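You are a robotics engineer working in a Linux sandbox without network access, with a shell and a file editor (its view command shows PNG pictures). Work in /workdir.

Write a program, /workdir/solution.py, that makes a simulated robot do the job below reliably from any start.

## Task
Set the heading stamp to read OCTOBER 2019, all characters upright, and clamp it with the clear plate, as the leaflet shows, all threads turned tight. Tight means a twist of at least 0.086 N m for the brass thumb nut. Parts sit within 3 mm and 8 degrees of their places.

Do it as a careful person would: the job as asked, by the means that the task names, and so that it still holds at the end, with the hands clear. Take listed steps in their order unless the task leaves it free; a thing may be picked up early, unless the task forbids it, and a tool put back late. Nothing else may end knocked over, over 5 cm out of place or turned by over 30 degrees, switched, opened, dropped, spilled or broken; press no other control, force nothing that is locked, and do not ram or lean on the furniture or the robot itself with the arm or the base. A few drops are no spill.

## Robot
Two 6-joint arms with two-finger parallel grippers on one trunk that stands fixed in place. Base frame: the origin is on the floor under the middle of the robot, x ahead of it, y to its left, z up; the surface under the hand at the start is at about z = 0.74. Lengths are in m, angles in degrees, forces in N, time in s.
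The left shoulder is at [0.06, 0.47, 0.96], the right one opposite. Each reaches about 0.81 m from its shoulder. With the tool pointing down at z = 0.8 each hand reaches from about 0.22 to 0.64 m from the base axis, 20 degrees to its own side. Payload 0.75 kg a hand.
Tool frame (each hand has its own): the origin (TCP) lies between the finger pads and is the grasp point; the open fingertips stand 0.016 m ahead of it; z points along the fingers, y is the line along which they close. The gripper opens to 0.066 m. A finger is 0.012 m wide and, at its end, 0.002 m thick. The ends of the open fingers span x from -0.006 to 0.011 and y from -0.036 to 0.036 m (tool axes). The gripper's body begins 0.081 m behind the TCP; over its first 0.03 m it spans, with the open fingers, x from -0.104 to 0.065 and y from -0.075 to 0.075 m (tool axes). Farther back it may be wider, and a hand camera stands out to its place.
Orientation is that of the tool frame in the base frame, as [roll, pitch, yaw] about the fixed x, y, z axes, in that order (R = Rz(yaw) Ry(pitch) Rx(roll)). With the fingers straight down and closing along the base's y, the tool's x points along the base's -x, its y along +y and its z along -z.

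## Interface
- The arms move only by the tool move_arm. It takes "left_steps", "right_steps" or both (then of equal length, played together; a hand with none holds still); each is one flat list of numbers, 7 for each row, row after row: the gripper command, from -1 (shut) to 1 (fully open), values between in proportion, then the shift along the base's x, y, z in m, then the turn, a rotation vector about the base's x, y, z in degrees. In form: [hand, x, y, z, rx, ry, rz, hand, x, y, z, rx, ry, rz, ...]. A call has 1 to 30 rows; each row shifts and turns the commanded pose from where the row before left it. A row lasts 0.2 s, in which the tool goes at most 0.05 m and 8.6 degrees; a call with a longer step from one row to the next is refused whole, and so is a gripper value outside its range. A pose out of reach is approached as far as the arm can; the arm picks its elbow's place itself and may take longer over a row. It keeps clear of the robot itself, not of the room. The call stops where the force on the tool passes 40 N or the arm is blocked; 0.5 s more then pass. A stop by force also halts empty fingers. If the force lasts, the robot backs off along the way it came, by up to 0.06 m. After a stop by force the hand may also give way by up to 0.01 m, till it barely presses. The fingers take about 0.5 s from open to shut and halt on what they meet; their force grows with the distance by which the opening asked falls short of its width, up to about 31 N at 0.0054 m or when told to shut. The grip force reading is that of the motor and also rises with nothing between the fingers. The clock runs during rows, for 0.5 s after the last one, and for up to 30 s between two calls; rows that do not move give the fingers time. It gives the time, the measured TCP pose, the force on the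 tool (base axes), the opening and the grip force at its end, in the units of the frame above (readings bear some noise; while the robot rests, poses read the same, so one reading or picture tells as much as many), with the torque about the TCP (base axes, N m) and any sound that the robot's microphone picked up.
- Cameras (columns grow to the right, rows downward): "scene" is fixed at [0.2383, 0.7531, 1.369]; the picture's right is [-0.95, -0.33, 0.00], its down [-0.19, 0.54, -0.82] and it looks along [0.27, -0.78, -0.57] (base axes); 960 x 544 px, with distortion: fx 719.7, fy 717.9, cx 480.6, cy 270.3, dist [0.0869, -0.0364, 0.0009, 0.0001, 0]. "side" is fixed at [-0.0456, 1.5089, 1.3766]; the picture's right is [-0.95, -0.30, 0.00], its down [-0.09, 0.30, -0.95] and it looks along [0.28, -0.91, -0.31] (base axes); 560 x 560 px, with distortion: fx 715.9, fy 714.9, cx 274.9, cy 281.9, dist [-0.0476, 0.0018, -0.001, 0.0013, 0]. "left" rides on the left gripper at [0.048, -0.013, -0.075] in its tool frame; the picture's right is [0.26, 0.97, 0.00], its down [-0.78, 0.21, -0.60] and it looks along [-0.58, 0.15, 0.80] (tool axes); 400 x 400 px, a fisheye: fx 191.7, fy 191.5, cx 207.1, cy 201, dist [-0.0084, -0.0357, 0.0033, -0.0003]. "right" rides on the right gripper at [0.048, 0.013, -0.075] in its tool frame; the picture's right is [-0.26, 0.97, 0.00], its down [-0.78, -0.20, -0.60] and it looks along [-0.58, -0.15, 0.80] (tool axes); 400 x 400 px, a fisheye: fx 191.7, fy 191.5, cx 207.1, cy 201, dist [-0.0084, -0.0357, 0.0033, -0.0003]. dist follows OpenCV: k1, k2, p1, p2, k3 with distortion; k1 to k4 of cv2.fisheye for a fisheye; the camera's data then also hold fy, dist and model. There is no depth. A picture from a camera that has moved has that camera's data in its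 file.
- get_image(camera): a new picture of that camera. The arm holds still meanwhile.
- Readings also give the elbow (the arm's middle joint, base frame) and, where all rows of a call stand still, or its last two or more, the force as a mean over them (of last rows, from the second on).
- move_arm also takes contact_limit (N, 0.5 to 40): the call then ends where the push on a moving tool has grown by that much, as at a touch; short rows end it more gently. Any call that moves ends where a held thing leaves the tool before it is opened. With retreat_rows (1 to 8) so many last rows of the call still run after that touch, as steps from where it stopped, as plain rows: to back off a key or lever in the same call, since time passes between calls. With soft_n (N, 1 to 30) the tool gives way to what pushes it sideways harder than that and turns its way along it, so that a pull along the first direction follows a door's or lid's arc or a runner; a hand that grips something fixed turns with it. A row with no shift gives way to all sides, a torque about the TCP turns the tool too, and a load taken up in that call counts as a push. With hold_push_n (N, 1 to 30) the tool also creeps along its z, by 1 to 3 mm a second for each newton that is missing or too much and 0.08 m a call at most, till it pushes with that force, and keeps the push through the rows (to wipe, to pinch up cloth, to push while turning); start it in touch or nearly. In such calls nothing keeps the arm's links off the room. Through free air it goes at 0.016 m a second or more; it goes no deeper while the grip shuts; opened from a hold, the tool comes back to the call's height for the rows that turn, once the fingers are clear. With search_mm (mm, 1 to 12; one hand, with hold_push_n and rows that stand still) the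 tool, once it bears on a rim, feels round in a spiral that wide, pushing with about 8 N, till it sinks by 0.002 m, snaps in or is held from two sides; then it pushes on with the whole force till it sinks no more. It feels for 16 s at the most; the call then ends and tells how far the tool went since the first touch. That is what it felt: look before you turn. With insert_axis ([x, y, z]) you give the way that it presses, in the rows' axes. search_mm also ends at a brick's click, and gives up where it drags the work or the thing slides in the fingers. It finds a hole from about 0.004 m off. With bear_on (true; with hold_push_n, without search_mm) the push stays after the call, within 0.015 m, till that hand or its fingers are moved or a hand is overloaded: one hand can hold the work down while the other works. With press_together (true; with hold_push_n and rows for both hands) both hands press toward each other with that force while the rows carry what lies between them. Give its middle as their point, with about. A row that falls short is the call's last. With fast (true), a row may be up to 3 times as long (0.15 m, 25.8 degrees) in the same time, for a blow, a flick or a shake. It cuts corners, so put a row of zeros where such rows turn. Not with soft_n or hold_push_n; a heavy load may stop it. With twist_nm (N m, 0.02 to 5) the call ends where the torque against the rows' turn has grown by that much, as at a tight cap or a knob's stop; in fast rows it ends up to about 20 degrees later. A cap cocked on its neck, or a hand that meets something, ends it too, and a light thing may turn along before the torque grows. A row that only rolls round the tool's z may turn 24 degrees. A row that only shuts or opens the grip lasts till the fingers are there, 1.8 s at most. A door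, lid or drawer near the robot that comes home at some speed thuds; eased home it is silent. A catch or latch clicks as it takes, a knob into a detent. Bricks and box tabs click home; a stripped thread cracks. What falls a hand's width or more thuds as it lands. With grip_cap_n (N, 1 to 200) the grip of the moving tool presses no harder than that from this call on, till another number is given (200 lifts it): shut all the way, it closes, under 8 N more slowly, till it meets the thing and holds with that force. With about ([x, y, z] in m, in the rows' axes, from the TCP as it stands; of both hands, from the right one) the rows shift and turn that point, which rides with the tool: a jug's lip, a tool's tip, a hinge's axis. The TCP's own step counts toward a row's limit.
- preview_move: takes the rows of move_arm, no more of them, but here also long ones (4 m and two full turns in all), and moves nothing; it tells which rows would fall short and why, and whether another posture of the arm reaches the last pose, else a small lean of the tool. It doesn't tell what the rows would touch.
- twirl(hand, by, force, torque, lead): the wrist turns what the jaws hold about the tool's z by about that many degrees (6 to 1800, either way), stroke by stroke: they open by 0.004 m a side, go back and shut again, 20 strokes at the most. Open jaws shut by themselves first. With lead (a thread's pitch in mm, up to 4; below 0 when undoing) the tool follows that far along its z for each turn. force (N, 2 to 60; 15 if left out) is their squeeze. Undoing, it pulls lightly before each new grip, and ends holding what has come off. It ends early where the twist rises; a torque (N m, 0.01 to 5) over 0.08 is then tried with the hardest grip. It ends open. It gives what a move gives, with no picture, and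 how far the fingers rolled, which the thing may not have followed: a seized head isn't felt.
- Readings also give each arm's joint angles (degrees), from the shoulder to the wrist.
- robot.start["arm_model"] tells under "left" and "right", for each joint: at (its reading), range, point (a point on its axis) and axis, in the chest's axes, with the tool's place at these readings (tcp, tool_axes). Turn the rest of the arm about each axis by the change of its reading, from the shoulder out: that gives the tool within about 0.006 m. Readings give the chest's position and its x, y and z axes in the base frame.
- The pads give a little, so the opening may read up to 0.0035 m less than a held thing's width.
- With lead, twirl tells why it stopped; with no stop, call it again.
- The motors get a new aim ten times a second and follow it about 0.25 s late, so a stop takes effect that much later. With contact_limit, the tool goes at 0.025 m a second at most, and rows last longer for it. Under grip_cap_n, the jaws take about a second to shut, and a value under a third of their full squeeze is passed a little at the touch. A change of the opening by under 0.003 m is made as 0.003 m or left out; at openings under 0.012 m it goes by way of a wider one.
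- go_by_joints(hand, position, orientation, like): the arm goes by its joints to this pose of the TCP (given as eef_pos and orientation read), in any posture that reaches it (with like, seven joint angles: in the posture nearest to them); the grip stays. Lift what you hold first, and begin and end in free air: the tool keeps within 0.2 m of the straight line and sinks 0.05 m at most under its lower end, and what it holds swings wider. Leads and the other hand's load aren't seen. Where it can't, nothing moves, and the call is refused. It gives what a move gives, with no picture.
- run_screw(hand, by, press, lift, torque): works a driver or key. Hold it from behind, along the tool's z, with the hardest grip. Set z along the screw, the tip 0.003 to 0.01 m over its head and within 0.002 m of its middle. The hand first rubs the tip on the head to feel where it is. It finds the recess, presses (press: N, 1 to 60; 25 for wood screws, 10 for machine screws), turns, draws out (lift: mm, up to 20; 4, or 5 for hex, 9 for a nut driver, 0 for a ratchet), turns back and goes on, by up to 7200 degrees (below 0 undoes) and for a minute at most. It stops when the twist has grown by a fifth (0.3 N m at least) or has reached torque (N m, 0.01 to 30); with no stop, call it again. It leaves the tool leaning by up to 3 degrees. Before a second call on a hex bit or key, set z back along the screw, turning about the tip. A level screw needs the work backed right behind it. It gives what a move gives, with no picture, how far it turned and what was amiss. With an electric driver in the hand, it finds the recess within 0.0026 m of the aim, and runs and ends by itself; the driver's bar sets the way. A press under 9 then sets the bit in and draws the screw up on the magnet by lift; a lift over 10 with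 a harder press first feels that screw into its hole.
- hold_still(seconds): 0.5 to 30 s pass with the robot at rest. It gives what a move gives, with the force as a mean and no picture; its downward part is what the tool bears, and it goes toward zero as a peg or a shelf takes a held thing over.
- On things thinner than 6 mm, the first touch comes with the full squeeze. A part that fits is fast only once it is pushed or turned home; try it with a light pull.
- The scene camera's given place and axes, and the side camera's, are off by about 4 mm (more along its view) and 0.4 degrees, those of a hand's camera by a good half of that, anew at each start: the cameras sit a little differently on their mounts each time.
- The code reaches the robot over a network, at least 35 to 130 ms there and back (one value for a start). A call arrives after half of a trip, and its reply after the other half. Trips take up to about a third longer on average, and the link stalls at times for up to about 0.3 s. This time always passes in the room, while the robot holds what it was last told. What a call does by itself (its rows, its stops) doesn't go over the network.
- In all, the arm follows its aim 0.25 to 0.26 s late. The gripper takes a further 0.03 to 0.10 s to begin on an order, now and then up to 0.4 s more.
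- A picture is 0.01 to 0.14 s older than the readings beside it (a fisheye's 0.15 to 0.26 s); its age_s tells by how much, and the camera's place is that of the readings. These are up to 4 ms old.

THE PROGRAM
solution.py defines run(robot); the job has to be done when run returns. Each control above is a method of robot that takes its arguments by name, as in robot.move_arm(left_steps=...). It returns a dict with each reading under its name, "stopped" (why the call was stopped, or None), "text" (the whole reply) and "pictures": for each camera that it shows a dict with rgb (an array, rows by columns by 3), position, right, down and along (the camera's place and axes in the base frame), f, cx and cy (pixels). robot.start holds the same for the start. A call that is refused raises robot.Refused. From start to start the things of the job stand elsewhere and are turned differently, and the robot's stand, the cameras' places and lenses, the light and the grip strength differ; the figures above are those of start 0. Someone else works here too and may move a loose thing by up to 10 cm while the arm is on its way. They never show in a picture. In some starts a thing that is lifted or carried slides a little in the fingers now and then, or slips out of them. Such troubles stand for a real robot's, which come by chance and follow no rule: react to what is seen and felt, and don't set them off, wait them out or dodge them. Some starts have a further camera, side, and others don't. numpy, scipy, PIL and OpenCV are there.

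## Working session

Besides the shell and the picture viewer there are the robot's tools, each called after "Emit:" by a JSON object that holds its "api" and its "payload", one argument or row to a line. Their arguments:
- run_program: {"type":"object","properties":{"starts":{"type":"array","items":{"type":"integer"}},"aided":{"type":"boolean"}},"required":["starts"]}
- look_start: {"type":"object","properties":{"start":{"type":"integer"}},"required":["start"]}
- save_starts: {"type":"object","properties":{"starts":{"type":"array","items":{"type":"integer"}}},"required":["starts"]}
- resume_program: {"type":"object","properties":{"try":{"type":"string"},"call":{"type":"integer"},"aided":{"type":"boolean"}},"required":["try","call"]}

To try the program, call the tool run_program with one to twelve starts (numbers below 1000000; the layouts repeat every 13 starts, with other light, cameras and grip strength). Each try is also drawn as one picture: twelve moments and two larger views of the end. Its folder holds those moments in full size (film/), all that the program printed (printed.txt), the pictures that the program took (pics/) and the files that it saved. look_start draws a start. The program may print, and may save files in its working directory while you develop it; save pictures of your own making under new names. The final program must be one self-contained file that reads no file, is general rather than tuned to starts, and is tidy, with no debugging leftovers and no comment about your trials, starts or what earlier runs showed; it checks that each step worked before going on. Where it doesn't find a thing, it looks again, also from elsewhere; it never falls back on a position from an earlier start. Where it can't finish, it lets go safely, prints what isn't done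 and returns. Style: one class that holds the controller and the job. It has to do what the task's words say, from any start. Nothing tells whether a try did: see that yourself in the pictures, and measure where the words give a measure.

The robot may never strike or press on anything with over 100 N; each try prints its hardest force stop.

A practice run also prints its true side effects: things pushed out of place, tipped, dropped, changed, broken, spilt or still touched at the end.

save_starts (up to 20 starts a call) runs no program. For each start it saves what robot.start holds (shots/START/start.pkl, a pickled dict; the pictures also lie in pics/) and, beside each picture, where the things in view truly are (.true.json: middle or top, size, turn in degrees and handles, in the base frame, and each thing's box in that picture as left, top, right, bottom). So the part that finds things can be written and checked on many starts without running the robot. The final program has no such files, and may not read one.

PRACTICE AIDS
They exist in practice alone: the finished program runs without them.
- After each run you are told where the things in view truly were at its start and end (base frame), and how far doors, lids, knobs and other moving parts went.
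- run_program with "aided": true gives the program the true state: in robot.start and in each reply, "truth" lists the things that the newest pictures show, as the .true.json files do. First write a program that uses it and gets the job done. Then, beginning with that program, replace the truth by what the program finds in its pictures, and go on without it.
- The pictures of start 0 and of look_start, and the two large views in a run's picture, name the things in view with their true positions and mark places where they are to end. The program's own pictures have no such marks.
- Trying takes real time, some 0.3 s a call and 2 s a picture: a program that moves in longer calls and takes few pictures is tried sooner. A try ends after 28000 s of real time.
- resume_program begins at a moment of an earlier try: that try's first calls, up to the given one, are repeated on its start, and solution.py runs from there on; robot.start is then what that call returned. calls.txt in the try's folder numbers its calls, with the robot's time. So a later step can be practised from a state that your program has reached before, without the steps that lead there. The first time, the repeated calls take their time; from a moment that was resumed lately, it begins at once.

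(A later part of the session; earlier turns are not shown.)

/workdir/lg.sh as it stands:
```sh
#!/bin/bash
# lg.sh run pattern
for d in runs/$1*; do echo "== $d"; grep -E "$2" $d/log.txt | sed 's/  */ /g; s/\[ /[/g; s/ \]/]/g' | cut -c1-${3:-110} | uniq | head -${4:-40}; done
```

Emit:
{"api": "run_program", "payload": {
  "starts": [331,332,334,336,338,342,350,352]
}}

```text
start 331: the program ran to its end; ended at 1423 s after 576 calls; force stops 0; side effects: none; picture: runs/066_start331/film.png
truly, at the start (base frame, m): stamp frame middle [0.419, -0.084, 0.765], turned -17.0 degrees; letter o peg middle [0.675, 0.146, 0.756], turned 31.0 degrees; letter c peg middle [0.408, 0.044, 0.756], turned -149.0 degrees; letter t peg middle [0.4, 0.004, 0.756], turned -166.0 degrees; letter o peg middle [0.374, 0.229, 0.756], turned -147.0 degrees; letter b peg middle [0.501, 0.276, 0.756], turned -162.0 degrees; letter e peg middle [0.576, 0.276, 0.756], turned -125.0 degrees; letter r peg middle [0.609, 0.313, 0.756], turned 165.0 degrees; figure two peg middle [0.636, -0.365, 0.756], turned -82.0 degrees; figure zero peg middle [0.558, -0.3, 0.756], turned 151.0 degrees; figure one peg middle [0.495, -0.187, 0.756], turned -127.0 degrees; figure nine peg middle [0.398, -0.233, 0.756], turned -51.0 degrees; clear clamp plate middle [0.575, -0.054, 0.753], turned -95.0 degrees; brass thumb nut middle [0.477, -0.416, 0.747], turned 20.0 degrees; brass thumb nut middle [0.292, -0.379, 0.747], turned 125.0 degrees; figure eight peg middle [0.501, -0.243, 0.764], turned -90.0 degrees
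truly, at the end (base frame, m): stamp frame middle [0.419, -0.086, 0.765], turned -17.0 degrees; letter o peg middle [0.424, -0.069, 0.758], turned -17.0 degrees; letter c peg middle [0.385, -0.056, 0.758], turned -17.0 degrees; letter t peg middle [0.404, -0.063, 0.758], turned -17.0 degrees; letter o peg middle [0.366, -0.05, 0.758], turned -17.0 degrees; letter b peg middle [0.444, -0.075, 0.758], turned -17.0 degrees; letter e peg middle [0.463, -0.081, 0.758], turned -17.0 degrees; letter r peg middle [0.483, -0.087, 0.758], turned -17.0 degrees; figure two peg middle [0.385, -0.094, 0.758], turned -17.0 degrees; figure zero peg middle [0.403, -0.1, 0.758], turned -17.0 degrees; figure one peg middle [0.423, -0.106, 0.758], turned -17.0 degrees; figure nine peg middle [0.443, -0.112, 0.758], turned -17.0 degrees; clear clamp plate middle [0.42, -0.086, 0.788], turned 163.0 degrees; brass thumb nut middle [0.5, -0.111, 0.788], turned 172.0 degrees; brass thumb nut middle [0.338, -0.061, 0.788], turned -169.0 degrees; figure three peg middle [0.501, -0.327, 0.764], turned 180.0 degrees

start 332: the program ran to its end; ended at 1507 s after 610 calls; force stops 0; side effects: none; picture: runs/066_start332/film.png
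truly, at the start (base frame, m): stamp frame middle [0.505, -0.109, 0.765], turned -92.0 degrees; letter o peg middle [0.672, -0.074, 0.756], turned 75.0 degrees; letter c peg middle [0.397, -0.128, 0.756], turned -133.0 degrees; letter t peg middle [0.677, -0.168, 0.756], turned 61.0 degrees; letter o peg middle [0.359, 0.279, 0.756], turned -86.0 degrees; letter b peg middle [0.423, -0.084, 0.756], turned 54.0 degrees; letter e peg middle [0.388, 0.103, 0.756], turned -93.0 degrees; letter r peg middle [0.397, 0.003, 0.756], turned -174.0 degrees; figure two peg middle [0.326, -0.146, 0.756], turned -60.0 degrees; figure zero peg middle [0.413, -0.223, 0.756], turned 66.0 degrees; figure one peg middle [0.572, -0.362, 0.756], turned -46.0 degrees; figure nine peg middle [0.545, -0.495, 0.756], turned -97.0 degrees; clear clamp plate middle [0.595, -0.12, 0.753], turned -90.0 degrees; brass thumb nut middle [0.631, -0.302, 0.747], turned -10.0 degrees; brass thumb nut middle [0.619, -0.45, 0.747], turned -70.0 degrees; letter m peg middle [0.478, 0.053, 0.764], turned -90.0 degrees
truly, at the end (base frame, m): stamp frame middle [0.477, -0.134, 0.765], turned -75.0 degrees; letter o peg middle [0.478, -0.071, 0.758], turned -75.0 degrees; letter c peg middle [0.483, -0.091, 0.758], turned -75.0 degrees; letter t peg middle [0.488, -0.11, 0.758], turned -75.0 degrees; letter o peg middle [0.494, -0.13, 0.758], turned -75.0 degrees; letter b peg middle [0.5, -0.149, 0.758], turned -76.0 degrees; letter e peg middle [0.505, -0.17, 0.758], turned -75.0 degrees; letter r peg middle [0.51, -0.189, 0.758], turned -75.0 degrees; figure two peg middle [0.452, -0.11, 0.758], turned -75.0 degrees; figure zero peg middle [0.457, -0.13, 0.758], turned -75.0 degrees; figure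 one peg middle [0.462, -0.149, 0.758], turned -75.0 degrees; figure nine peg middle [0.467, -0.169, 0.758], turned -75.0 degrees; clear clamp plate middle [0.477, -0.135, 0.788], turned -75.0 degrees; brass thumb nut middle [0.454, -0.052, 0.788], turned 117.0 degrees; brass thumb nut middle [0.499, -0.216, 0.788], turned -58.0 degrees; figure three peg middle [0.501, -0.377, 0.764], turned -180.0 degrees

start 334: the program ran to its end; ended at 1607 s after 652 calls; force stops 0; side effects: none; picture: runs/066_start334/film.png
truly, at the start (base frame, m): stamp frame middle [0.411, -0.089, 0.765], turned 11.0 degrees; letter o peg middle [0.394, 0.039, 0.756], turned 89.0 degrees; letter c peg middle [0.337, 0.159, 0.756], turned 40.0 degrees; letter t peg middle [0.325, 0.044, 0.756], turned 178.0 degrees; letter o peg middle [0.405, -0.012, 0.756], turned -82.0 degrees; letter b peg middle [0.627, 0.277, 0.756], turned -157.0 degrees; letter e peg middle [0.647, 0.182, 0.756], turned 91.0 degrees; letter r peg middle [0.7, 0.197, 0.756], turned -1.0 degrees; figure two peg middle [0.673, -0.284, 0.756], turned -74.0 degrees; figure zero peg middle [0.32, -0.249, 0.756], turned 82.0 degrees; figure one peg middle [0.478, 0.02, 0.756], turned -13.0 degrees; figure nine peg middle [0.347, -0.194, 0.756], turned -131.0 degrees; clear clamp plate middle [0.568, -0.055, 0.753], turned -86.0 degrees; brass thumb nut middle [0.63, -0.077, 0.747], turned 174.0 degrees; brass thumb nut middle [0.603, -0.301, 0.747], turned -164.0 degrees; letter m peg middle [0.478, 0.153, 0.764], turned -90.0 degrees
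truly, at the end (base frame, m): stamp frame middle [0.4, -0.096, 0.765], turned 13.0 degrees; letter o peg middle [0.396, -0.079, 0.758], turned 13.0 degrees; letter c peg middle [0.356, -0.088, 0.758], turned 13.0 degrees; letter t peg middle [0.376, -0.083, 0.758], turned 13.0 degrees; letter o peg middle [0.336, -0.092, 0.758], turned 13.0 degrees; letter b peg middle [0.416, -0.074, 0.758], turned 13.0 degrees; letter e peg middle [0.436, -0.07, 0.758], turned 13.0 degrees; letter r peg middle [0.456, -0.065, 0.758], turned 13.0 degrees; figure two peg middle [0.374, -0.12, 0.758], turned 13.0 degrees; figure zero peg middle [0.394, -0.116, 0.758], turned 13.0 degrees; figure one peg middle [0.414, -0.111, 0.758], turned 13.0 degrees; figure nine peg middle [0.434, -0.106, 0.758], turned 13.0 degrees; clear clamp plate middle [0.4, -0.097, 0.788], turned -167.0 degrees; brass thumb nut middle [0.317, -0.115, 0.788], turned 24.0 degrees; brass thumb nut middle [0.483, -0.077, 0.788], turned -19.0 degrees; figure three peg middle [0.501, -0.277, 0.764], turned 180.0 degrees

start 336: the program ran to its end; ended at 1484 s after 617 calls; force stops 0; side effects: none; picture: runs/066_start336/film.png
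truly, at the start (base frame, m): stamp frame middle [0.405, -0.11, 0.765], turned -39.0 degrees; letter o peg middle [0.355, 0.055, 0.756], turned 94.0 degrees; letter c peg middle [0.565, -0.054, 0.756], turned 23.0 degrees; letter t peg middle [0.596, 0.056, 0.756], turned -9.0 degrees; letter o peg middle [0.396, 0.024, 0.756], turned -86.0 degrees; letter b peg middle [0.472, 0.21, 0.756], turned -92.0 degrees; letter e peg middle [0.374, 0.105, 0.756], turned -103.0 degrees; letter r peg middle [0.622, 0.007, 0.756], turned -33.0 degrees; figure two peg middle [0.612, -0.455, 0.756], turned -106.0 degrees; figure zero peg middle [0.352, -0.232, 0.756], turned -11.0 degrees; figure one peg middle [0.535, -0.141, 0.756], turned -2.0 degrees; figure nine peg middle [0.305, -0.411, 0.756], turned 150.0 degrees; clear clamp plate middle [0.652, -0.17, 0.753], turned -91.0 degrees; brass thumb nut middle [0.572, -0.108, 0.747], turned 22.0 degrees; brass thumb nut middle [0.576, -0.332, 0.747], turned 31.0 degrees; letter m peg middle [0.478, 0.053, 0.764], turned -90.0 degrees
truly, at the end (base frame, m): stamp frame middle [0.407, -0.107, 0.765], turned -37.0 degrees; letter o peg middle [0.418, -0.093, 0.758], turned -37.0 degrees; letter c peg middle [0.385, -0.068, 0.758], turned -37.0 degrees; letter t peg middle [0.402, -0.08, 0.758], turned -37.0 degrees; letter o peg middle [0.369, -0.056, 0.758], turned -37.0 degrees; letter b peg middle [0.434, -0.105, 0.758], turned -37.0 degrees; letter e peg middle [0.45, -0.117, 0.758], turned -37.0 degrees; letter r peg middle [0.467, -0.13, 0.758], turned -37.0 degrees; figure two peg middle [0.371, -0.103, 0.758], turned -37.0 degrees; figure zero peg middle [0.388, -0.115, 0.758], turned -37.0 degrees; figure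 one peg middle [0.404, -0.127, 0.758], turned -37.0 degrees; figure nine peg middle [0.421, -0.14, 0.758], turned -36.0 degrees; clear clamp plate middle [0.407, -0.107, 0.788], turned 143.0 degrees; brass thumb nut middle [0.339, -0.056, 0.788], turned 70.0 degrees; brass thumb nut middle [0.475, -0.158, 0.788], turned 156.0 degrees; figure three peg middle [0.501, -0.377, 0.764], turned 180.0 degrees

start 338: the program ran to its end; ended at 1633 s after 635 calls; force stops 0; side effects: none; picture: runs/066_start338/film.png
truly, at the start (base frame, m): stamp frame middle [0.324, -0.175, 0.765], turned -116.0 degrees; letter o peg middle [0.549, 0.023, 0.756], turned -18.0 degrees; letter c peg middle [0.443, 0.036, 0.756], turned 69.0 degrees; letter t peg middle [0.538, 0.298, 0.756], turned -125.0 degrees; letter o peg middle [0.417, 0.164, 0.756], turned -120.0 degrees; letter b peg middle [0.38, 0.113, 0.756], turned -128.0 degrees; letter e peg middle [0.665, 0.231, 0.756], turned 143.0 degrees; letter r peg middle [0.681, 0.324, 0.756], turned -52.0 degrees; figure two peg middle [0.519, -0.029, 0.756], turned -91.0 degrees; figure zero peg middle [0.453, -0.058, 0.756], turned 158.0 degrees; figure one peg middle [0.372, -0.342, 0.756], turned 42.0 degrees; figure nine peg middle [0.61, -0.235, 0.756], turned 119.0 degrees; clear clamp plate middle [0.607, -0.063, 0.753], turned 92.0 degrees; brass thumb nut middle [0.5, -0.173, 0.747], turned -3.0 degrees; brass thumb nut middle [0.691, -0.216, 0.747], turned 139.0 degrees; figure eight peg middle [0.551, -0.243, 0.764], turned -90.0 degrees
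truly, at the end (base frame, m): stamp frame middle [0.322, -0.175, 0.765], turned -117.0 degrees; letter o peg middle [0.367, -0.129, 0.758], turned -117.0 degrees; letter c peg middle [0.357, -0.147, 0.758], turned -117.0 degrees; letter t peg middle [0.348, -0.165, 0.758], turned -117.0 degrees; letter o peg middle [0.338, -0.184, 0.758], turned -117.0 degrees; letter b peg middle [0.329, -0.202, 0.758], turned -117.0 degrees; letter e peg middle [0.32, -0.22, 0.758], turned -117.0 degrees; letter r peg middle [0.31, -0.238, 0.758], turned -117.0 degrees; figure two peg middle [0.32, -0.14, 0.759], turned -117.0 degrees; figure zero peg middle [0.311, -0.158, 0.758], turned -117.0 degrees; figure one peg middle [0.302, -0.176, 0.758], turned -117.0 degrees; figure nine peg middle [0.293, -0.194, 0.758], turned -117.0 degrees; clear clamp plate middle [0.323, -0.175, 0.788], turned -117.0 degrees; brass thumb nut middle [0.361, -0.1, 0.788], turned -131.0 degrees; brass thumb nut middle [0.284, -0.251, 0.788], turned -51.0 degrees; figure three peg middle [0.551, -0.327, 0.764], turned 180.0 degrees

start 342: the program ran to its end; ended at 1847 s after 717 calls; force stops 0; side effects: none; picture: runs/066_start342/film.png
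truly, at the start (base frame, m): stamp frame middle [0.414, -0.106, 0.765], turned 51.0 degrees; letter o peg middle [0.397, 0.043, 0.756], turned 121.0 degrees; letter c peg middle [0.538, -0.048, 0.756], turned -67.0 degrees; letter t peg middle [0.554, 0.269, 0.756], turned 157.0 degrees; letter o peg middle [0.426, 0.2, 0.756], turned -175.0 degrees; letter b peg middle [0.65, 0.029, 0.756], turned 149.0 degrees; letter e peg middle [0.617, 0.071, 0.756], turned -4.0 degrees; letter r peg middle [0.559, -0.09, 0.756], turned -156.0 degrees; figure two peg middle [0.399, -0.393, 0.748], turned 78.0 degrees; figure zero peg middle [0.6, -0.381, 0.756], turned -56.0 degrees; figure one peg middle [0.388, -0.32, 0.756], turned -133.0 degrees; figure nine peg middle [0.467, -0.276, 0.756], turned 69.0 degrees; clear clamp plate middle [0.623, -0.146, 0.753], turned -95.0 degrees; brass thumb nut middle [0.542, -0.2, 0.747], turned 32.0 degrees; brass thumb nut middle [0.342, -0.279, 0.747], turned -73.0 degrees; letter m peg middle [0.478, 0.053, 0.764], turned -90.0 degrees
truly, at the end (base frame, m): stamp frame middle [0.394, -0.125, 0.765], turned 51.0 degrees; letter o peg middle [0.341, -0.161, 0.758], turned 52.0 degrees; letter c peg middle [0.355, -0.145, 0.758], turned 52.0 degrees; letter t peg middle [0.368, -0.129, 0.758], turned 50.0 degrees; letter o peg middle [0.381, -0.113, 0.758], turned 51.0 degrees; letter b peg middle [0.394, -0.097, 0.758], turned 50.0 degrees; letter e peg middle [0.407, -0.081, 0.758], turned 50.0 degrees; letter r peg middle [0.42, -0.065, 0.758], turned 51.0 degrees; figure two peg middle [0.389, -0.16, 0.758], turned 51.0 degrees; figure zero peg middle [0.402, -0.144, 0.758], turned 51.0 degrees; figure one peg middle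 [0.414, -0.128, 0.758], turned 50.0 degrees; figure nine peg middle [0.428, -0.113, 0.758], turned 51.0 degrees; clear clamp plate middle [0.394, -0.124, 0.788], turned 50.0 degrees; brass thumb nut middle [0.448, -0.059, 0.788], turned 73.0 degrees; brass thumb nut middle [0.34, -0.19, 0.788], turned -173.0 degrees; figure three peg middle [0.499, -0.423, 0.764], turned 178.0 degrees

start 350: the program ran to its end; ended at 1483 s after 590 calls; force stops 0; side effects: none; picture: runs/066_start350/film.png
truly, at the start (base frame, m): stamp frame middle [0.367, -0.054, 0.765], turned -117.0 degrees; letter o peg middle [0.514, 0.071, 0.748], turned 89.0 degrees; letter c peg middle [0.639, 0.017, 0.756], turned -132.0 degrees; letter t peg middle [0.639, -0.182, 0.756], turned -108.0 degrees; letter o peg middle [0.475, 0.052, 0.756], turned 44.0 degrees; letter b peg middle [0.308, 0.139, 0.756], turned -86.0 degrees; letter e peg middle [0.475, 0.351, 0.756], turned -89.0 degrees; letter r peg middle [0.268, 0.107, 0.756], turned -67.0 degrees; figure two peg middle [0.509, -0.129, 0.756], turned -180.0 degrees; figure zero peg middle [0.385, -0.344, 0.756], turned 43.0 degrees; figure one peg middle [0.394, -0.211, 0.756], turned 105.0 degrees; figure nine peg middle [0.298, -0.19, 0.756], turned -96.0 degrees; clear clamp plate middle [0.58, -0.015, 0.753], turned -88.0 degrees; brass thumb nut middle [0.56, -0.275, 0.747], turned -110.0 degrees; brass thumb nut middle [0.316, -0.268, 0.747], turned -146.0 degrees; figure eight peg middle [0.501, -0.193, 0.764], turned -90.0 degrees
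truly, at the end (base frame, m): stamp frame middle [0.367, -0.054, 0.765], turned -117.0 degrees; letter o peg middle [0.382, -0.062, 0.758], turned -117.0 degrees; letter c peg middle [0.401, -0.025, 0.758], turned -117.0 degrees; letter t peg middle [0.392, -0.044, 0.758], turned -117.0 degrees; letter o peg middle [0.41, -0.007, 0.758], turned -117.0 degrees; letter b peg middle [0.373, -0.08, 0.758], turned -117.0 degrees; letter e peg middle [0.364, -0.099, 0.758], turned -117.0 degrees; letter r peg middle [0.355, -0.116, 0.758], turned -117.0 degrees; figure two peg middle [0.364, -0.019, 0.758], turned -117.0 degrees; figure zero peg middle [0.355, -0.037, 0.758], turned -117.0 degrees; figure one peg middle [0.347, -0.055, 0.758], turned -117.0 degrees; figure nine peg middle [0.337, -0.073, 0.758], turned -117.0 degrees; clear clamp plate middle [0.367, -0.054, 0.788], turned -117.0 degrees; brass thumb nut middle [0.329, -0.13, 0.788], turned -25.0 degrees; brass thumb nut middle [0.405, 0.022, 0.788], turned 83.0 degrees; figure three peg middle [0.501, -0.277, 0.764], turned 180.0 degrees

start 352: the program ran to its end; ended at 1765 s after 723 calls; force stops 0; side effects: none; picture: runs/066_start352/film.png
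truly, at the start (base frame, m): stamp frame middle [0.519, -0.137, 0.765], turned 6.0 degrees; letter o peg middle [0.382, -0.176, 0.756], turned 18.0 degrees; letter c peg middle [0.418, -0.004, 0.756], turned -104.0 degrees; letter t peg middle [0.488, -0.065, 0.756], turned -84.0 degrees; letter o peg middle [0.622, 0.04, 0.756], turned -2.0 degrees; letter b peg middle [0.363, -0.111, 0.756], turned -149.0 degrees; letter e peg middle [0.653, -0.123, 0.756], turned 41.0 degrees; letter r peg middle [0.631, 0.088, 0.756], turned -130.0 degrees; figure two peg middle [0.603, -0.392, 0.756], turned -31.0 degrees; figure zero peg middle [0.323, -0.392, 0.756], turned 148.0 degrees; figure one peg middle [0.535, -0.343, 0.756], turned -141.0 degrees; figure nine peg middle [0.294, -0.343, 0.748], turned 19.0 degrees; clear clamp plate middle [0.314, 0.108, 0.753], turned 97.0 degrees; brass thumb nut middle [0.536, -0.265, 0.747], turned -47.0 degrees; brass thumb nut middle [0.556, -0.452, 0.747], turned -44.0 degrees; figure eight peg middle [0.412, -0.255, 0.764], turned -104.0 degrees
truly, at the end (base frame, m): stamp frame middle [0.489, -0.173, 0.765], turned -23.0 degrees; letter o peg middle [0.44, -0.133, 0.758], turned -23.0 degrees; letter c peg middle [0.458, -0.141, 0.758], turned -23.0 degrees; letter t peg middle [0.477, -0.149, 0.758], turned -23.0 degrees; letter o peg middle [0.496, -0.157, 0.758], turned -23.0 degrees; letter b peg middle [0.515, -0.164, 0.758], turned -23.0 degrees; letter e peg middle [0.534, -0.173, 0.758], turned -23.0 degrees; letter r peg middle [0.553, -0.18, 0.758], turned -23.0 degrees; figure two peg middle [0.454, -0.178, 0.758], turned -23.0 degrees; figure zero peg middle [0.472, -0.186, 0.758], turned -23.0 degrees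; figure one peg middle [0.492, -0.194, 0.758], turned -23.0 degrees; figure nine peg middle [0.51, -0.201, 0.758], turned -23.0 degrees; clear clamp plate middle [0.489, -0.174, 0.788], turned 158.0 degrees; brass thumb nut middle [0.411, -0.14, 0.788], turned 29.0 degrees; brass thumb nut middle [0.567, -0.206, 0.788], turned 113.0 degrees; figure three peg middle [0.392, -0.336, 0.764], turned 166.0 degrees
```

```bash
cd /workdir; ./lg.sh 066 "Setback|Done|Not done|Traceback" 130 100; for r in runs/066_*; do echo -n "$r "; grep "stroke" $r/log.txt | awk '$4>0.07 {printf "%s:%s%s ", $3,$6,substr($7,1,1)} END{print ""}'; done
```

```text
== runs/066_start331
[576] Done.
== runs/066_start332
[447] Setback: the nut won't go onto its stud
[610] Done.
== runs/066_start334
[383] Setback: the nut isn't where it was
[399] Setback: the nut isn't where it was
[652] Done.
== runs/066_start336
[617] Done.
== runs/066_start338
[635] Done.
== runs/066_start342
[136] Setback: the peg won't go into its pocket
[154] Setback: things have moved where the peg is to go
[717] Done.
== runs/066_start350
[590] Done.
== runs/066_start352
[399] Setback: the plate isn't on the studs
[454] Setback: the nut won't go onto its stud
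[723] Done.
runs/066_start331 1:15T 0:34T 1:15T 0:44F 0:10T 
runs/066_start332 1:21T 0:27T 1:21T 0:41T 0:4T 
runs/066_start334 1:1T 0:25T 1:1T 0:31T 0:3T 
runs/066_start336 1:2T 0:44F 0:19T 1:2T 0:23T 0:30T 0:4T 
runs/066_start338 1:3T 0:5T 1:5T 0:34T 0:14T 
runs/066_start342 1:22T 0:25T 1:21T 0:44F 0:14T 
runs/066_start350 1:15T 0:16T 1:17T 0:14T 
runs/066_start352 1:44F 1:28T 0:43T 1:30T 1:45F 1:32T 1:3T 0:19T 
```

```bash
cd /workdir; awk -F'[][]' '$2>=375 && $2<=440' runs/066_start352/log.txt | cut -c1-150; echo; awk -F'[][]' '$2>=368 && $2<=420' runs/066_start334/log.txt | cut -c1-150; grep -n "peck 7" -A2 runs/066_start338/log.txt | cut -c1-120
```

```text
[380]    descended [-1.1 -0.2 -0. ]
[381]    took right plate None width 0.0149 lean 0 room 0.03
[384]    frame [0.2 0.3] -0.17
[385]    plate peck 1 [ 2.6  3.2 17.4] [1.5, 0.0, 15.6]
[386]    plate search [-1.3  8.5  6.3]  it sank and bears again, or is held from two sides; the commanded pose is now the measured one
[388]    sync
[388]    relaxed [-0.2 -0.1  0.3] [-5.7, -4.3, -0.6]
[388]    plate search [-1.7 13.7  4.3] 
[391]    frame [-0.1  0.1] -0.1
[391]    sits plate [ 1.3 -1.8] 0.12 1.0
[391] checking the plate 924.1
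[393]    frame [ 0.  -0.2] 0.2
[393]    sits plate [6.4 3.2] 0.1 1.0
[395]    frame [-0.4  0.1] 0.14
[395]    sits plate [  1.2 -10.9] 0.36 1.0
[397]    frame [ 0.6 -0. ] 0.01
[397]    sits plate [  1.3 -10.8] 0.2 1.0
[399]    frame [-0.3 -0.2] 0.03
[399]    sits plate [11.7 -0.8] 0.11 1.0
[399] Setback: the plate isn't on the studs
[401]    frame [0.5 0. ] -0.14
[401]    loose nut False True 0 [ 0.54  -0.265  0.747] 0 0.23 True
[401]    loose plate True True 0 [ 0.497 -0.162  0.791] 0 0.16 False
[403]    frame [-0.5  0.2] -0.0
[403]    loose nut False True 0 [ 0.54  -0.265  0.747] 0 0.23 True
[405]    frame [ 0.  -0.1] 0.14
[405]    loose nut False True 0 [ 0.539 -0.264  0.747] 0 0.23 True
[405]    loose plate True True 0 [ 0.495 -0.162  0.791] 0 0.14 True
[407]    frame [-0.2 -0. ] -0.1
[407]    loose nut False True 0 [ 0.539 -0.265  0.747] 0 0.23 True
[409]    frame [ 0. -0.] 0.12
[409]    loose nut False True 0 [ 0.539 -0.264  0.747] 0 0.23 True
[409]    loose plate True True 0 [ 0.496 -0.162  0.791] 0 0.14 True
[411]    frame [0.  0.3] 0.13
[413]    frame [ 0.1 -0.4] -0.29
[413]    loose nut False True 0 [ 0.539 -0.265  0.747] 0 0.22 True
[415]    sync
[417]    frame [-0.2  0. ] 0.15
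[417]    loose nut False True 0 [ 0.539 -0.264  0.747] 0 0.23 True
[417]    loose plate True True 0 [ 0.495 -0.162  0.791] 0 0.14 True
[420]    descended [ 0.3  0.6 -0.5]
[421]    took right plate None width 0.0154 lean 0 room 0.015
[424]    set down [ 0.46 -0.06] [ 0.5  0.5 -1.3]
[428]    frame [-0.1  0.1] 0.27
[428]    loose plate False True 0 [ 0.461 -0.06   0.753] 0 0.14 True
[431]    frame [0.1 0.1] 0.01
[431]    loose plate False True 0 [ 0.461 -0.059  0.753] 0 0.12 True
[432]    descended [-0.1  0.3  0.2]
[433]    took right plate None width 0.0149 lean 0 room 0.03
[436]    frame [ 0.5 -0.2] -0.36
[437]    plate peck 0 [-0.9 -0.3  6. ] [-1.4, -0.8, 3.5]
[438]    plate seat -0.7

[369]    frame [-0.2 -0.6] -0.12
[369]    frame [-0.3  0.1] 0.3
[370]    plate peck 1 [-0.5 -0.5  5.7] [3.0, 2.3, 4.0]
[371]    plate seat -0.3
[374]    frame [ 0.2 -0.6] -0.13
[374]    sits plate [ 0.1 -0.2] 0.55 1.0
[374] starting nut 1 837.0
[376]    frame [-0.2  0.1] -0.24
[383] Setback: the nut isn't where it was
[385]    sync
[388]    loose nut False True 0 [ 0.627 -0.078  0.747] 0 0.2 False
[390]    sync
[392]    frame [0.1 0.2] 0.03
[399] Setback: the nut isn't where it was
[402]    loose nut False True 0 [ 0.627 -0.078  0.747] 0 0.2 False
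[404]    frame [0.3 0. ] -0.12
[406]    loose nut False True 0 [ 0.627 -0.078  0.747] 0 0.14 True
[408]    sync
[411]    descended [ 0.3 -2.5 -0.4]
[412]    took right nut None width 0.0174 lean 35 room 0.025
[415]    set down [ 0.34 -0.18] [0.8 1.2 1.1]
[420]    loose nut False True 0 [ 0.34  -0.179  0.747] 0 0.13 True
97:[299]    peck 7 1 [ 0.7 -0.6  9.6] [0.3, -1.8, 4.5]
98-[300]    pushed [ 0.6 -0.5  1.9] [0.0, -1.4, 12.0]
99-[303]    frame [-0.   0.2] 0.05
```

```bash
cd /workdir && ls && wc -l src/*.py && cat final.sh && cat src/p_job.py
```

```text
__pycache__
ba1.py
ba2.py
ba3.py
ba4.py
ba5.py
ba_data.pkl
body.py
build.sh
calls.py
cam.py
cams.pkl
cov.sh
cover.py
e2.py
e3.py
e4.py
e5.py
e6.py
ed.py
ev1.py
final.sh
final_v1.py
final_v2.py
final_v3.py
fit1.py
fit2.py
fit3.py
fr1.py
fr2.pkl
fr2.py
g1.py
g2.py
glyph_mean.pkl
kin.py
labels.pkl
last.py
lg.sh
load.py
loose.pkl
means.pkl
mk50.py
mounts.pkl
obs1.pkl
obs1.py
off.py
pics
pics.py
plot.py
pv.py
r41.sh
rain.py
rain2.py
resume.sh
runs
shots
show.py
solution.py
src
src_bak_0430
src_v1
src_v2
st.py
start0
stray.py
t.py
t1.py
t10.py
t11.py
t12.py
t13.py
t14.py
t15.py
t16.py
t17.py
t18.py
t19.py
t2.py
t20.py
t21.py
t22.py
t23.py
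t24.py
t25.py
t26.py
t27.py
t28.py
t29.py
t3.py
t30.py
t31.py
t32.py
t33.py
t34.py
t35.py
t36.py
t37.py
t38.py
t39.py
t4.py
t40.py
t41.py
t42.py
t43.py
t44.py
t45.py
t46.py
t47.py
t48.py
t49.py
t5.py
t50.py
t6.py
t60.py
t61.py
t7.py
t8.py
t9.py
v50a.py
view
   175 src/a_base.py
   250 src/b_sight.py
   383 src/c_find.py
    72 src/d_calibrate.py
    43 src/dev_collect.py
    85 src/e_hand.py
   229 src/m_motion.py
   303 src/n_world.py
   320 src/o_skills.py
   327 src/p_job.py
    21 src/x_drop.py
     5 src/x_few.py
    28 src/x_glide.py
    13 src/x_lift.py
    28 src/x_map.py
    19 src/x_more.py
    17 src/x_nut.py
    15 src/x_nut2.py
     5 src/x_nuts.py
     5 src/x_pegs.py
    42 src/x_plate.py
    59 src/x_rain.py
    11 src/x_reject.py
    16 src/x_roll.py
     7 src/x_see.py
    12 src/x_text.py
    28 src/x_torque.py
    12 src/x_watch.py
    54 src/z_dev.py
  2584 total
#!/bin/bash
cd /workdir; cat src/[a-e]_*.py src/[m-p]_*.py | grep -v '#DBG' > solution.py; python3 -m py_compile solution.py && wc -l solution.py

    # ------------------------------------------------------------ the plate

    def pick(self, kind, left, near):
        """The next part of a kind, once all that are left to be mounted have been found."""
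        if len(self.loose(kind)) < left:
            self.look_for(kind, lambda: len(self.loose(kind)) >= left)
        return min(self.loose(kind), key=lambda thing: (not thing.astray, norm(thing.pose[:2, 3] - near[:2])))

    def plate_pose(self, height=LEDGE + PEG_HEIGHT, turn=0.0):
        return self.frame.pose @ pose([0, 0, height + KNOB_HEIGHT], about(2, turn))

    def sight(self, shot, kind, place, within):
        """Where a picture shows the plate's knob or a nut near this place, or None."""
        fit = fit_round(shot.view, self.camera(shot), kind, place)
        print("   sits", kind, np.round((inverse(place) @ fit.pose)[:2, 3] * 1e3, 1), round(fit.score, 2), round(fit.shown, 2))  #DBG
        good = fit.score > (0.3 if kind == "nut" else 0.2) and norm(fit.pose[:2, 3] - place[:2, 3]) < within
        return fit.pose if good else None

    def set_plate(self):
        """Lays the plate over the studs; one that is caught on a stud tilts in the fingers and is taken anew."""
        plate = self.pick("plate", 1, self.frame.pose[:3, 3])
        arm = self.fetch(plate, [self.plate_pose(turn=turn) for turn in (0, np.pi)])
        if arm is None:
            return
        turn = min((0, np.pi), key=lambda turn: self.strain(arm, self.plate_pose(turn=turn) @ arm.grip))
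        twist = next(self.plate_twists)

        def goal(height):
            return self.plate_pose(height, turn + twist) @ arm.grip

        def gap():
            return (self.tool(arm) @ inverse(arm.grip) - self.plate_pose())[2, 3]

        self.hover_over_frame(arm, lambda: goal(STUD_HEIGHT + 0.01))
        self.glide(arm, goal(STUD_HEIGHT + 0.006), goal(STUD_HEIGHT - 0.009), back=raised)
        print("   plate peck", round(np.degrees(lean_of(self.tool(arm)))), np.round((inverse(self.plate_pose()) @ self.tool(arm) @ inverse(arm.grip))[:3, 3] * 1e3, 1), self.reply[arm.name + "_wrist_force"])  #DBG
        if gap() < 0.0095:
            self.move(arm, raised(self.tool(arm), -0.008), stride=0.004)
            print("   plate seat", round(gap() * 1e3, 1))  #DBG
        for _ in range(2):
            if gap() > 0.0025:
                self.feel_down(arm, 5, 2.5)
                print("   plate search", np.round((inverse(self.plate_pose()) @ self.tool(arm) @ inverse(arm.grip))[:3, 3] * 1e3, 1), (self.reply["stopped"] or "")[30:])  #DBG
        if gap() > 0.0045 or arm.width < 0.004:
            raise Setback("the plate won't go onto the studs")
        self.release(arm, self.plate_pose(turn=turn))
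        self.mounted.append(plate)
        shot = self.shoot(arm)
        self.check_frame(shot)
        self.plate_seen = self.sight(shot, "plate", plate.pose, 0.0022) is not None

    def plate_sits(self):
        """Whether the plate's knob shows over the frame's middle from one of several sides."""
        plate = self.mounted[0]
        for turns in (ANY_SIDE, (1.6, 2.6), (-1.6, -2.6), (0.9, -0.9)):
            shot = self.shoot_at(self.nearest_arm(plate.pose[:3, 3]), plate.pose[:3, 3], 0.14, turns)
            if shot and self.check_frame(shot) and self.sight(shot, "plate", plate.pose, 0.0022) is not None:
                return True
        return False

    def check_plate(self):
        self.plate_seen = self.plate_sits()
        if not self.plate_seen:
            plate = self.mounted.pop()
            self.forget(plate)
            self.lost_at = plate.pose[:3, 3]
            raise Setback("the plate isn't on the studs")

    # ------------------------------------------------------------ bringing the frame within reach

    def stud(self, k, frame=None):
        return (self.frame.pose if frame is None else frame) @ pose([STUD_X * (2 * k - 1), 0, STUD_HEIGHT])

    def stretch(self, frame, studs=(0, 1)):
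        """How far the farthest of these studs is from its nearest shoulder."""
        shoulders = np.array([arm.shoulder + arm.model[6:9] for arm in self.arms])
        return max(norm((self.stud(k, frame)[:3, 3] - shoulders)[:, :2]).min() for k in studs)

    def dragged(self, k, heading, studs, reach, but):
        """The frame's poses as stud k is drawn along a heading till the studs are in reach; None if it meets something."""
        poses, lever = [self.frame.pose], STUD_X * (2 * k - 1)
        least = min(0.012, self.clearance(poses, FRAME_BODY, but) - 0.001)
        while self.stretch(poses[-1], studs) > reach:
            step = 0.004 * about(2, heading - yaw_of(poses[-1]))[:, 0]
            turn = step[1] * lever / (lever ** 2 + 0.055 ** 2)
            poses.append(poses[-1] @ pose(step - [0, turn * lever, 0], about(2, turn)))
            if len(poses) > 40 or self.clearance(poses[-1:], FRAME_BODY, but) < least:
                return None
        return poses

    def handle(self, k):
        """Where a stud or the nut on it is gripped, and its width there."""
        nut = self.nut_on(k)
        return (raised(nut.pose, -0.005)[:3, 3], 2 * NUT_RADIUS) if nut else (raised(self.stud(k), -0.001)[:3, 3], 0.006)

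    def slide_frame(self):
        """Draws the frame along the table by a stud, since a nut can only be turned from straight above."""
        ways, riders = [], self.riders()
        parts = [part for part in self.loose_parts() if part not in riders]
        far = max((0, 1), key=lambda k: self.stretch(self.frame.pose, [k]))
        aims = [(k, (0, 1), EASY_REACH - 0.012, 0) for k in (0, 1)]
        aims.append((far, [far], self.stretch(self.frame.pose) - 0.045, 1))
        for (k, studs, reach, more_pulls), heading in itertools.product(aims, deg(np.arange(90, 271, 15))):
            poses, (start, width) = self.dragged(k, heading, studs, reach, riders + parts + [self.frame]), self.handle(k)
            if poses is None:
                continue
            gaps = [[distance_to(part, apply(place, FRAME_BODY)).min() for place in poses] for part in parts]
            struck = [part for part, gap in zip(parts, gaps) if min(gap) < min(0.012, gap[0] - 0.001)]
            hand, ends = hand_points(width + 0.012), (start, apply(poses[-1] @ inverse(poses[0]), start))
            for arm, lean in itertools.product(self.arms, deg(np.arange(0, 36, 5))):
                tools = [grip_at(end, bearing(start - arm.shoulder), lean) for end in ends]
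                cost = max(self.strain(arm, tool) for tool in tools) + 0.05 * len(poses) + more_pulls + 2 * len(struck)
                if cost < np.inf and self.clearance(tools, hand, [self.frame] + self.mounted) > 0.001:
                    ways.append((cost, struck, arm, k, poses, tools))
        if not ways:
            raise Setback("there is no room to draw the frame nearer")
        _, struck, arm, k, poses, tools = min(ways, key=lambda way: way[0])
        if struck:
            self.move_aside(struck, *poses)
        else:
            self.draw_frame(arm, k, poses, tools)

    def draw_frame(self, arm, k, poses, tools):
        grip, shift, width = inverse(self.frame.pose) @ tools[0], (tools[1] - tools[0])[:3, 3], self.handle(k)[1]
        arm.opening = width + 0.016
        self.hover_over_frame(arm, lambda: drawn_back(self.frame.pose @ grip, 0.03))
        self.descend(arm, self.frame.pose @ grip)
        self.set_opening(arm, 0.0)
        start = self.tool(arm)
        print("   slide", arm.name, k, np.round(shift, 3), round(np.degrees(lean_of(start))), arm.width, round(self.stretch(self.frame.pose), 3))  #DBG
        if abs(arm.width - width + 0.001) < 0.003:
            with contextlib.suppress(Setback):
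                self.move(arm, shifted(start, shift + 0.004 * unit(shift)), stride=0.004)
            print("   slid", np.round((self.tool(arm) - start)[:3, 3], 3), self.reply[arm.name + "_wrist_force"], arm.width, self.reply["stopped"])  #DBG
            share = np.clip((self.tool(arm) - start)[:3, 3] @ shift / (shift @ shift), 0, 1)
            self.put_frame(poses[round(share * (len(poses) - 1))])
        with contextlib.suppress(Setback):
            self.let_go(arm, width + 0.018)
        self.view_frame(arm)

    # ------------------------------------------------------------ the nuts

    def nut_on(self, k):
        return next((nut for nut in self.mounted if nut.kind == "nut" and nut.stud == k), None)

    def nut_pose(self, k, depth):
        """Where a nut is when its foot lies so deep under the top of a stud."""
        return raised(self.stud(k), NUT_HEIGHT - depth)

    def wound_back(self, arm, place, grip):
        """The tool's pose for holding a nut at a place, with the wrist wound back for a stroke."""
        return place @ pose([0, 0, 0], about(2, self.joints_for(arm, place @ grip)[5] + STROKE / 2)) @ grip

    def stroke(self, arm, tool, angle, twist):
        """Turns the hand from a pose about the nut in its fingers; tells whether the nut's twist has stopped it."""
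        turns = np.linspace(0, angle, int(abs(angle) / deg(8)) + 2)[1:]
        path = [self.joints_for(arm, tool @ pose(PAD, about(2, turn)) @ pose(-PAD)) for turn in turns]
        with contextlib.suppress(Setback):
            self.follow(arm, path, twist_nm=twist)
        return "torque" in (self.reply["stopped"] or "")

    def start_nut(self, k):
        """Sets a nut on a stud and gives it its first turn.

        A nut that misses shifts in the fingers; it is taken anew, and aimed against the way it has slid.
        """
        nut = self.pick("nut", sum(not self.nut_on(j) for j in (0, 1)), self.stud(k)[:3, 3])
        if norm((middle_of(nut) - self.stud(k)[:3, 3])[:2]) < 0.011:  # it has slipped out of the fingers onto the stud
            self.forget(nut)
            return self.note_started(k, 0.0)
        arm = self.fetch(nut, [self.nut_pose(k, 0) @ pose([0, 0, 0], about(2, turn)) for turn in deg(np.arange(0, 360, 60))])
        if arm is None:
            return
        slides = self.nut_slides[k]
        aim = -0.0012 * unit(slides[-1]) if slides else np.zeros(3)

        def goal(depth):
            return self.wound_back(arm, self.nut_pose(k, depth) @ pose(aim), arm.grip)

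        self.hover_over_frame(arm, lambda: goal(-0.01))
        if len(self.mounted) == 1 and not self.plate_seen:
            raise Setback("the frame has moved, so the plate may have")
        self.glide(arm, goal(-0.006), goal(LEAD_IN + 0.001), back=raised)
        print("   nut peck", np.round(apply(inverse(self.stud(k)) @ self.tool(arm) @ inverse(arm.grip), -NUT_HEIGHT * UP) * 1e3, 1), self.reply[arm.name + "_wrist_force"])  #DBG
        self.stroke(arm, goal(LEAD_IN), STROKE, TIGHT)
        foot = apply(inverse(self.stud(k)) @ self.tool(arm) @ inverse(arm.grip), -NUT_HEIGHT * UP)
        print("   nut roll", np.round(foot * 1e3, 1), self.reply[arm.name + "_wrist_force"], self.reply["stopped"])  #DBG
        turned, sunk = arm.q[5] + STROKE / 2, foot[2] < 0.0004 * len(slides) - 0.002 and norm(foot[:2]) < 0.006
        if arm.width > 0.004 and (self.reply["stopped"] or not sunk):
            slides.append((foot - aim) * [1, 1, 0])
            self.stroke(arm, self.tool(arm), -turned - deg(10), TIGHT)
            raise Setback("the nut won't go onto its stud")
        arm.held = None
        self.note_started(k, turned)
        self.let_go(arm, 0.032)

    def note_started(self, k, turned):
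        nut = make_thing("nut", self.nut_pose(k, LEAD_IN), stud=k, turned=turned, seated=False, stops=0)
        self.things.append(nut)
        self.mounted.append(nut)

    def sight_nut(self, arm, nut, grip):
        """Hovers over a nut on its stud and corrects the frame's pose from it; tells whether it shows there."""
        depth = min(LEAD_IN + THREAD * nut.turned / (2 * np.pi), SEAT)
        nut.pose, arm.opening = self.nut_pose(nut.stud, depth), 0.032
        self.hover(arm, raised(self.wound_back(arm, nut.pose, grip), 0.025), raised)
        seen = self.sight(self.shoot(arm), "nut", nut.pose, 0.008)
        if seen is not None:
            self.put_frame(shifted(self.frame.pose, (seen - nut.pose)[:3, 3]))
        return seen is not None

    def grip_nut(self, arm, nut):
        """Grips a nut on its stud with the wrist wound back; one that is well on its thread need not show."""
        grip = final_grips("nut")[0]
        if not self.sight_nut(arm, nut, grip):
            self.view_frame(arm)
            if not self.frame_in_reach():
                raise Setback("the frame has moved out of reach")
            if not self.sight_nut(arm, nut, grip) and nut.turned < 3 * STROKE:
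                self.mounted.remove(nut)
                self.forget(nut)
                self.lost_at = nut.pose[:3, 3]
                raise Setback("the nut isn't on its stud")
        self.descend(arm, self.wound_back(arm, nut.pose, grip))
        self.set_opening(arm, 0.0)
        if not 0.015 < arm.width < 0.021:
            self.let_go(arm, 0.032)
            raise Setback("the fingers have missed the nut")

    def turn_nut(self, nut, angle, twist):
        """One stroke on a nut on its stud; tells whether it has ended at that twist."""
        arm = self.nearest_arm(nut.pose[:3, 3])
        self.grip_nut(arm, nut)
        start = arm.q[5]
        stopped = self.stroke(arm, self.tool(arm), angle, twist)
        nut.turned += arm.q[5] - start
        print("   stroke", nut.stud, twist, round(np.degrees(nut.turned)), round(np.degrees(arm.q[5] - start)), stopped, arm.width, np.round((apply(self.tool(arm), PAD) - nut.pose[:3, 3]) * 1e3, 1), [t["yaw"] for t in self.reply.get("truth", []) if "nut" in t["name"]], self.reply.get("sound") or "")  #DBG
        self.let_go(arm, 0.032)
        return stopped

    def run_down(self, nut, most=np.inf):
        nut.seated = self.turn_nut(nut, min(STROKE, most - nut.turned), SEATED) and nut.turned > RUN_DOWN - 3 * np.pi

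    def tighten(self, nut):
        """Counts a stop at the full twist; a second one has to come at once.

        Strokes are short here: fingers that slip on a tight nut roll off it and drag the frame.
        """
        before = nut.turned
        if self.turn_nut(nut, SHORT_STROKE, TIGHT) and (not nut.stops or nut.turned - before < deg(22)):
            nut.stops += 1

    # ------------------------------------------------------------ the job

    def pocket_done(self, k):
        return any(self.pocket_of(peg) == k and self.is_set(peg) for peg in self.things)

    def frame_in_reach(self):
        return self.stretch(self.frame.pose) < EASY_REACH + 0.005 * (len(self.mounted) > 1)

    def steps(self):
        """The job in its order: each step's name, whether it is done, what brings it on, and how often that is tried."""
        partial = functools.partial
        yield "looking over the table", self.things, self.survey, 3
        yield "finding the frame", self.frame, self.look_for_frame, 2
        if not self.mounted:
            name = "drawing the empty frame nearer"
            put_off = self.tries[name] > 6 or any(map(self.is_set, self.things))
            yield name, self.frame_in_reach() or put_off, self.slide_frame, 7
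            for k, glyph in enumerate(WORDS):
                yield f"setting peg {k + 1}, {glyph}", self.pocket_done(k), partial(self.set_peg, k), 18
            yield "reading the words", self.proofread, self.read_words, 4
            yield "laying the plate on", False, self.set_plate, 16
        yield "checking the plate", self.plate_seen or len(self.mounted) > 1, self.check_plate, 16
        yield "drawing the frame nearer", self.frame_in_reach(), self.slide_frame, 9
        for k in (0, 1):
            yield f"starting nut {k + 1}", self.nut_on(k), partial(self.start_nut, k), 14
            nut = self.nut_on(k)
            down = nut.seated or nut.turned > RUN_DOWN - deg(20)
            yield f"running nut {k + 1} down", down, partial(self.run_down, nut, RUN_DOWN), 18
        nuts = [self.nut_on(k) for k in (1, 0)]
        for nut in nuts:
            yield f"seating nut {nut.stud + 1}", nut.seated, partial(self.run_down, nut), 7
        for stops, nut in itertools.product((1, 2), nuts):
            name = f"tightening nut {nut.stud + 1}"
            yield name, nut.stops >= stops or self.tries[name] >= 5 * stops, partial(self.tighten, nut), 10
        yield "feeling the full twist on both nuts", all(nut.stops for nut in nuts), None, 0
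        yield "seeing the plate in its place under the nuts", self.approved, self.approve, 2

    def approve(self):
        self.approved = self.plate_sits()

    def attempt(self, action):
        """Runs an action with empty hands; a setback only ends it."""
        try:
            for arm in self.arms:
                if arm.held:
                    self.empty_hand(arm)
            action()
        except (Setback, self.robot.Refused, ValueError, cv2.error) as setback:
            if isinstance(setback, (ValueError, cv2.error)): print(traceback.format_exc())  #DBG
            print("Setback:", setback)

    def withdraw(self):
        for arm in self.arms:
            arm.opening = FULL_OPENING
            self.park(arm)

    def run(self):
        while step := next((step for step in self.steps() if not step[1]), None):
            name, _, action, most = step
            if not self.tries[name]:
                self.missing = None
            self.tries[name] += 1
            if self.tries[name] > most:
                break
            if self.tries[name] == 1: print(name, self.reply["time_s"])  #DBG
            self.attempt(action)
        for _ in range(3):
            if not all(arm.parked for arm in self.arms):
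                self.attempt(self.withdraw)
        print(f"Not done: {step[0]}, and what follows it." if step else "Done.")


def run(robot):
    StampSetter(robot).run()
```

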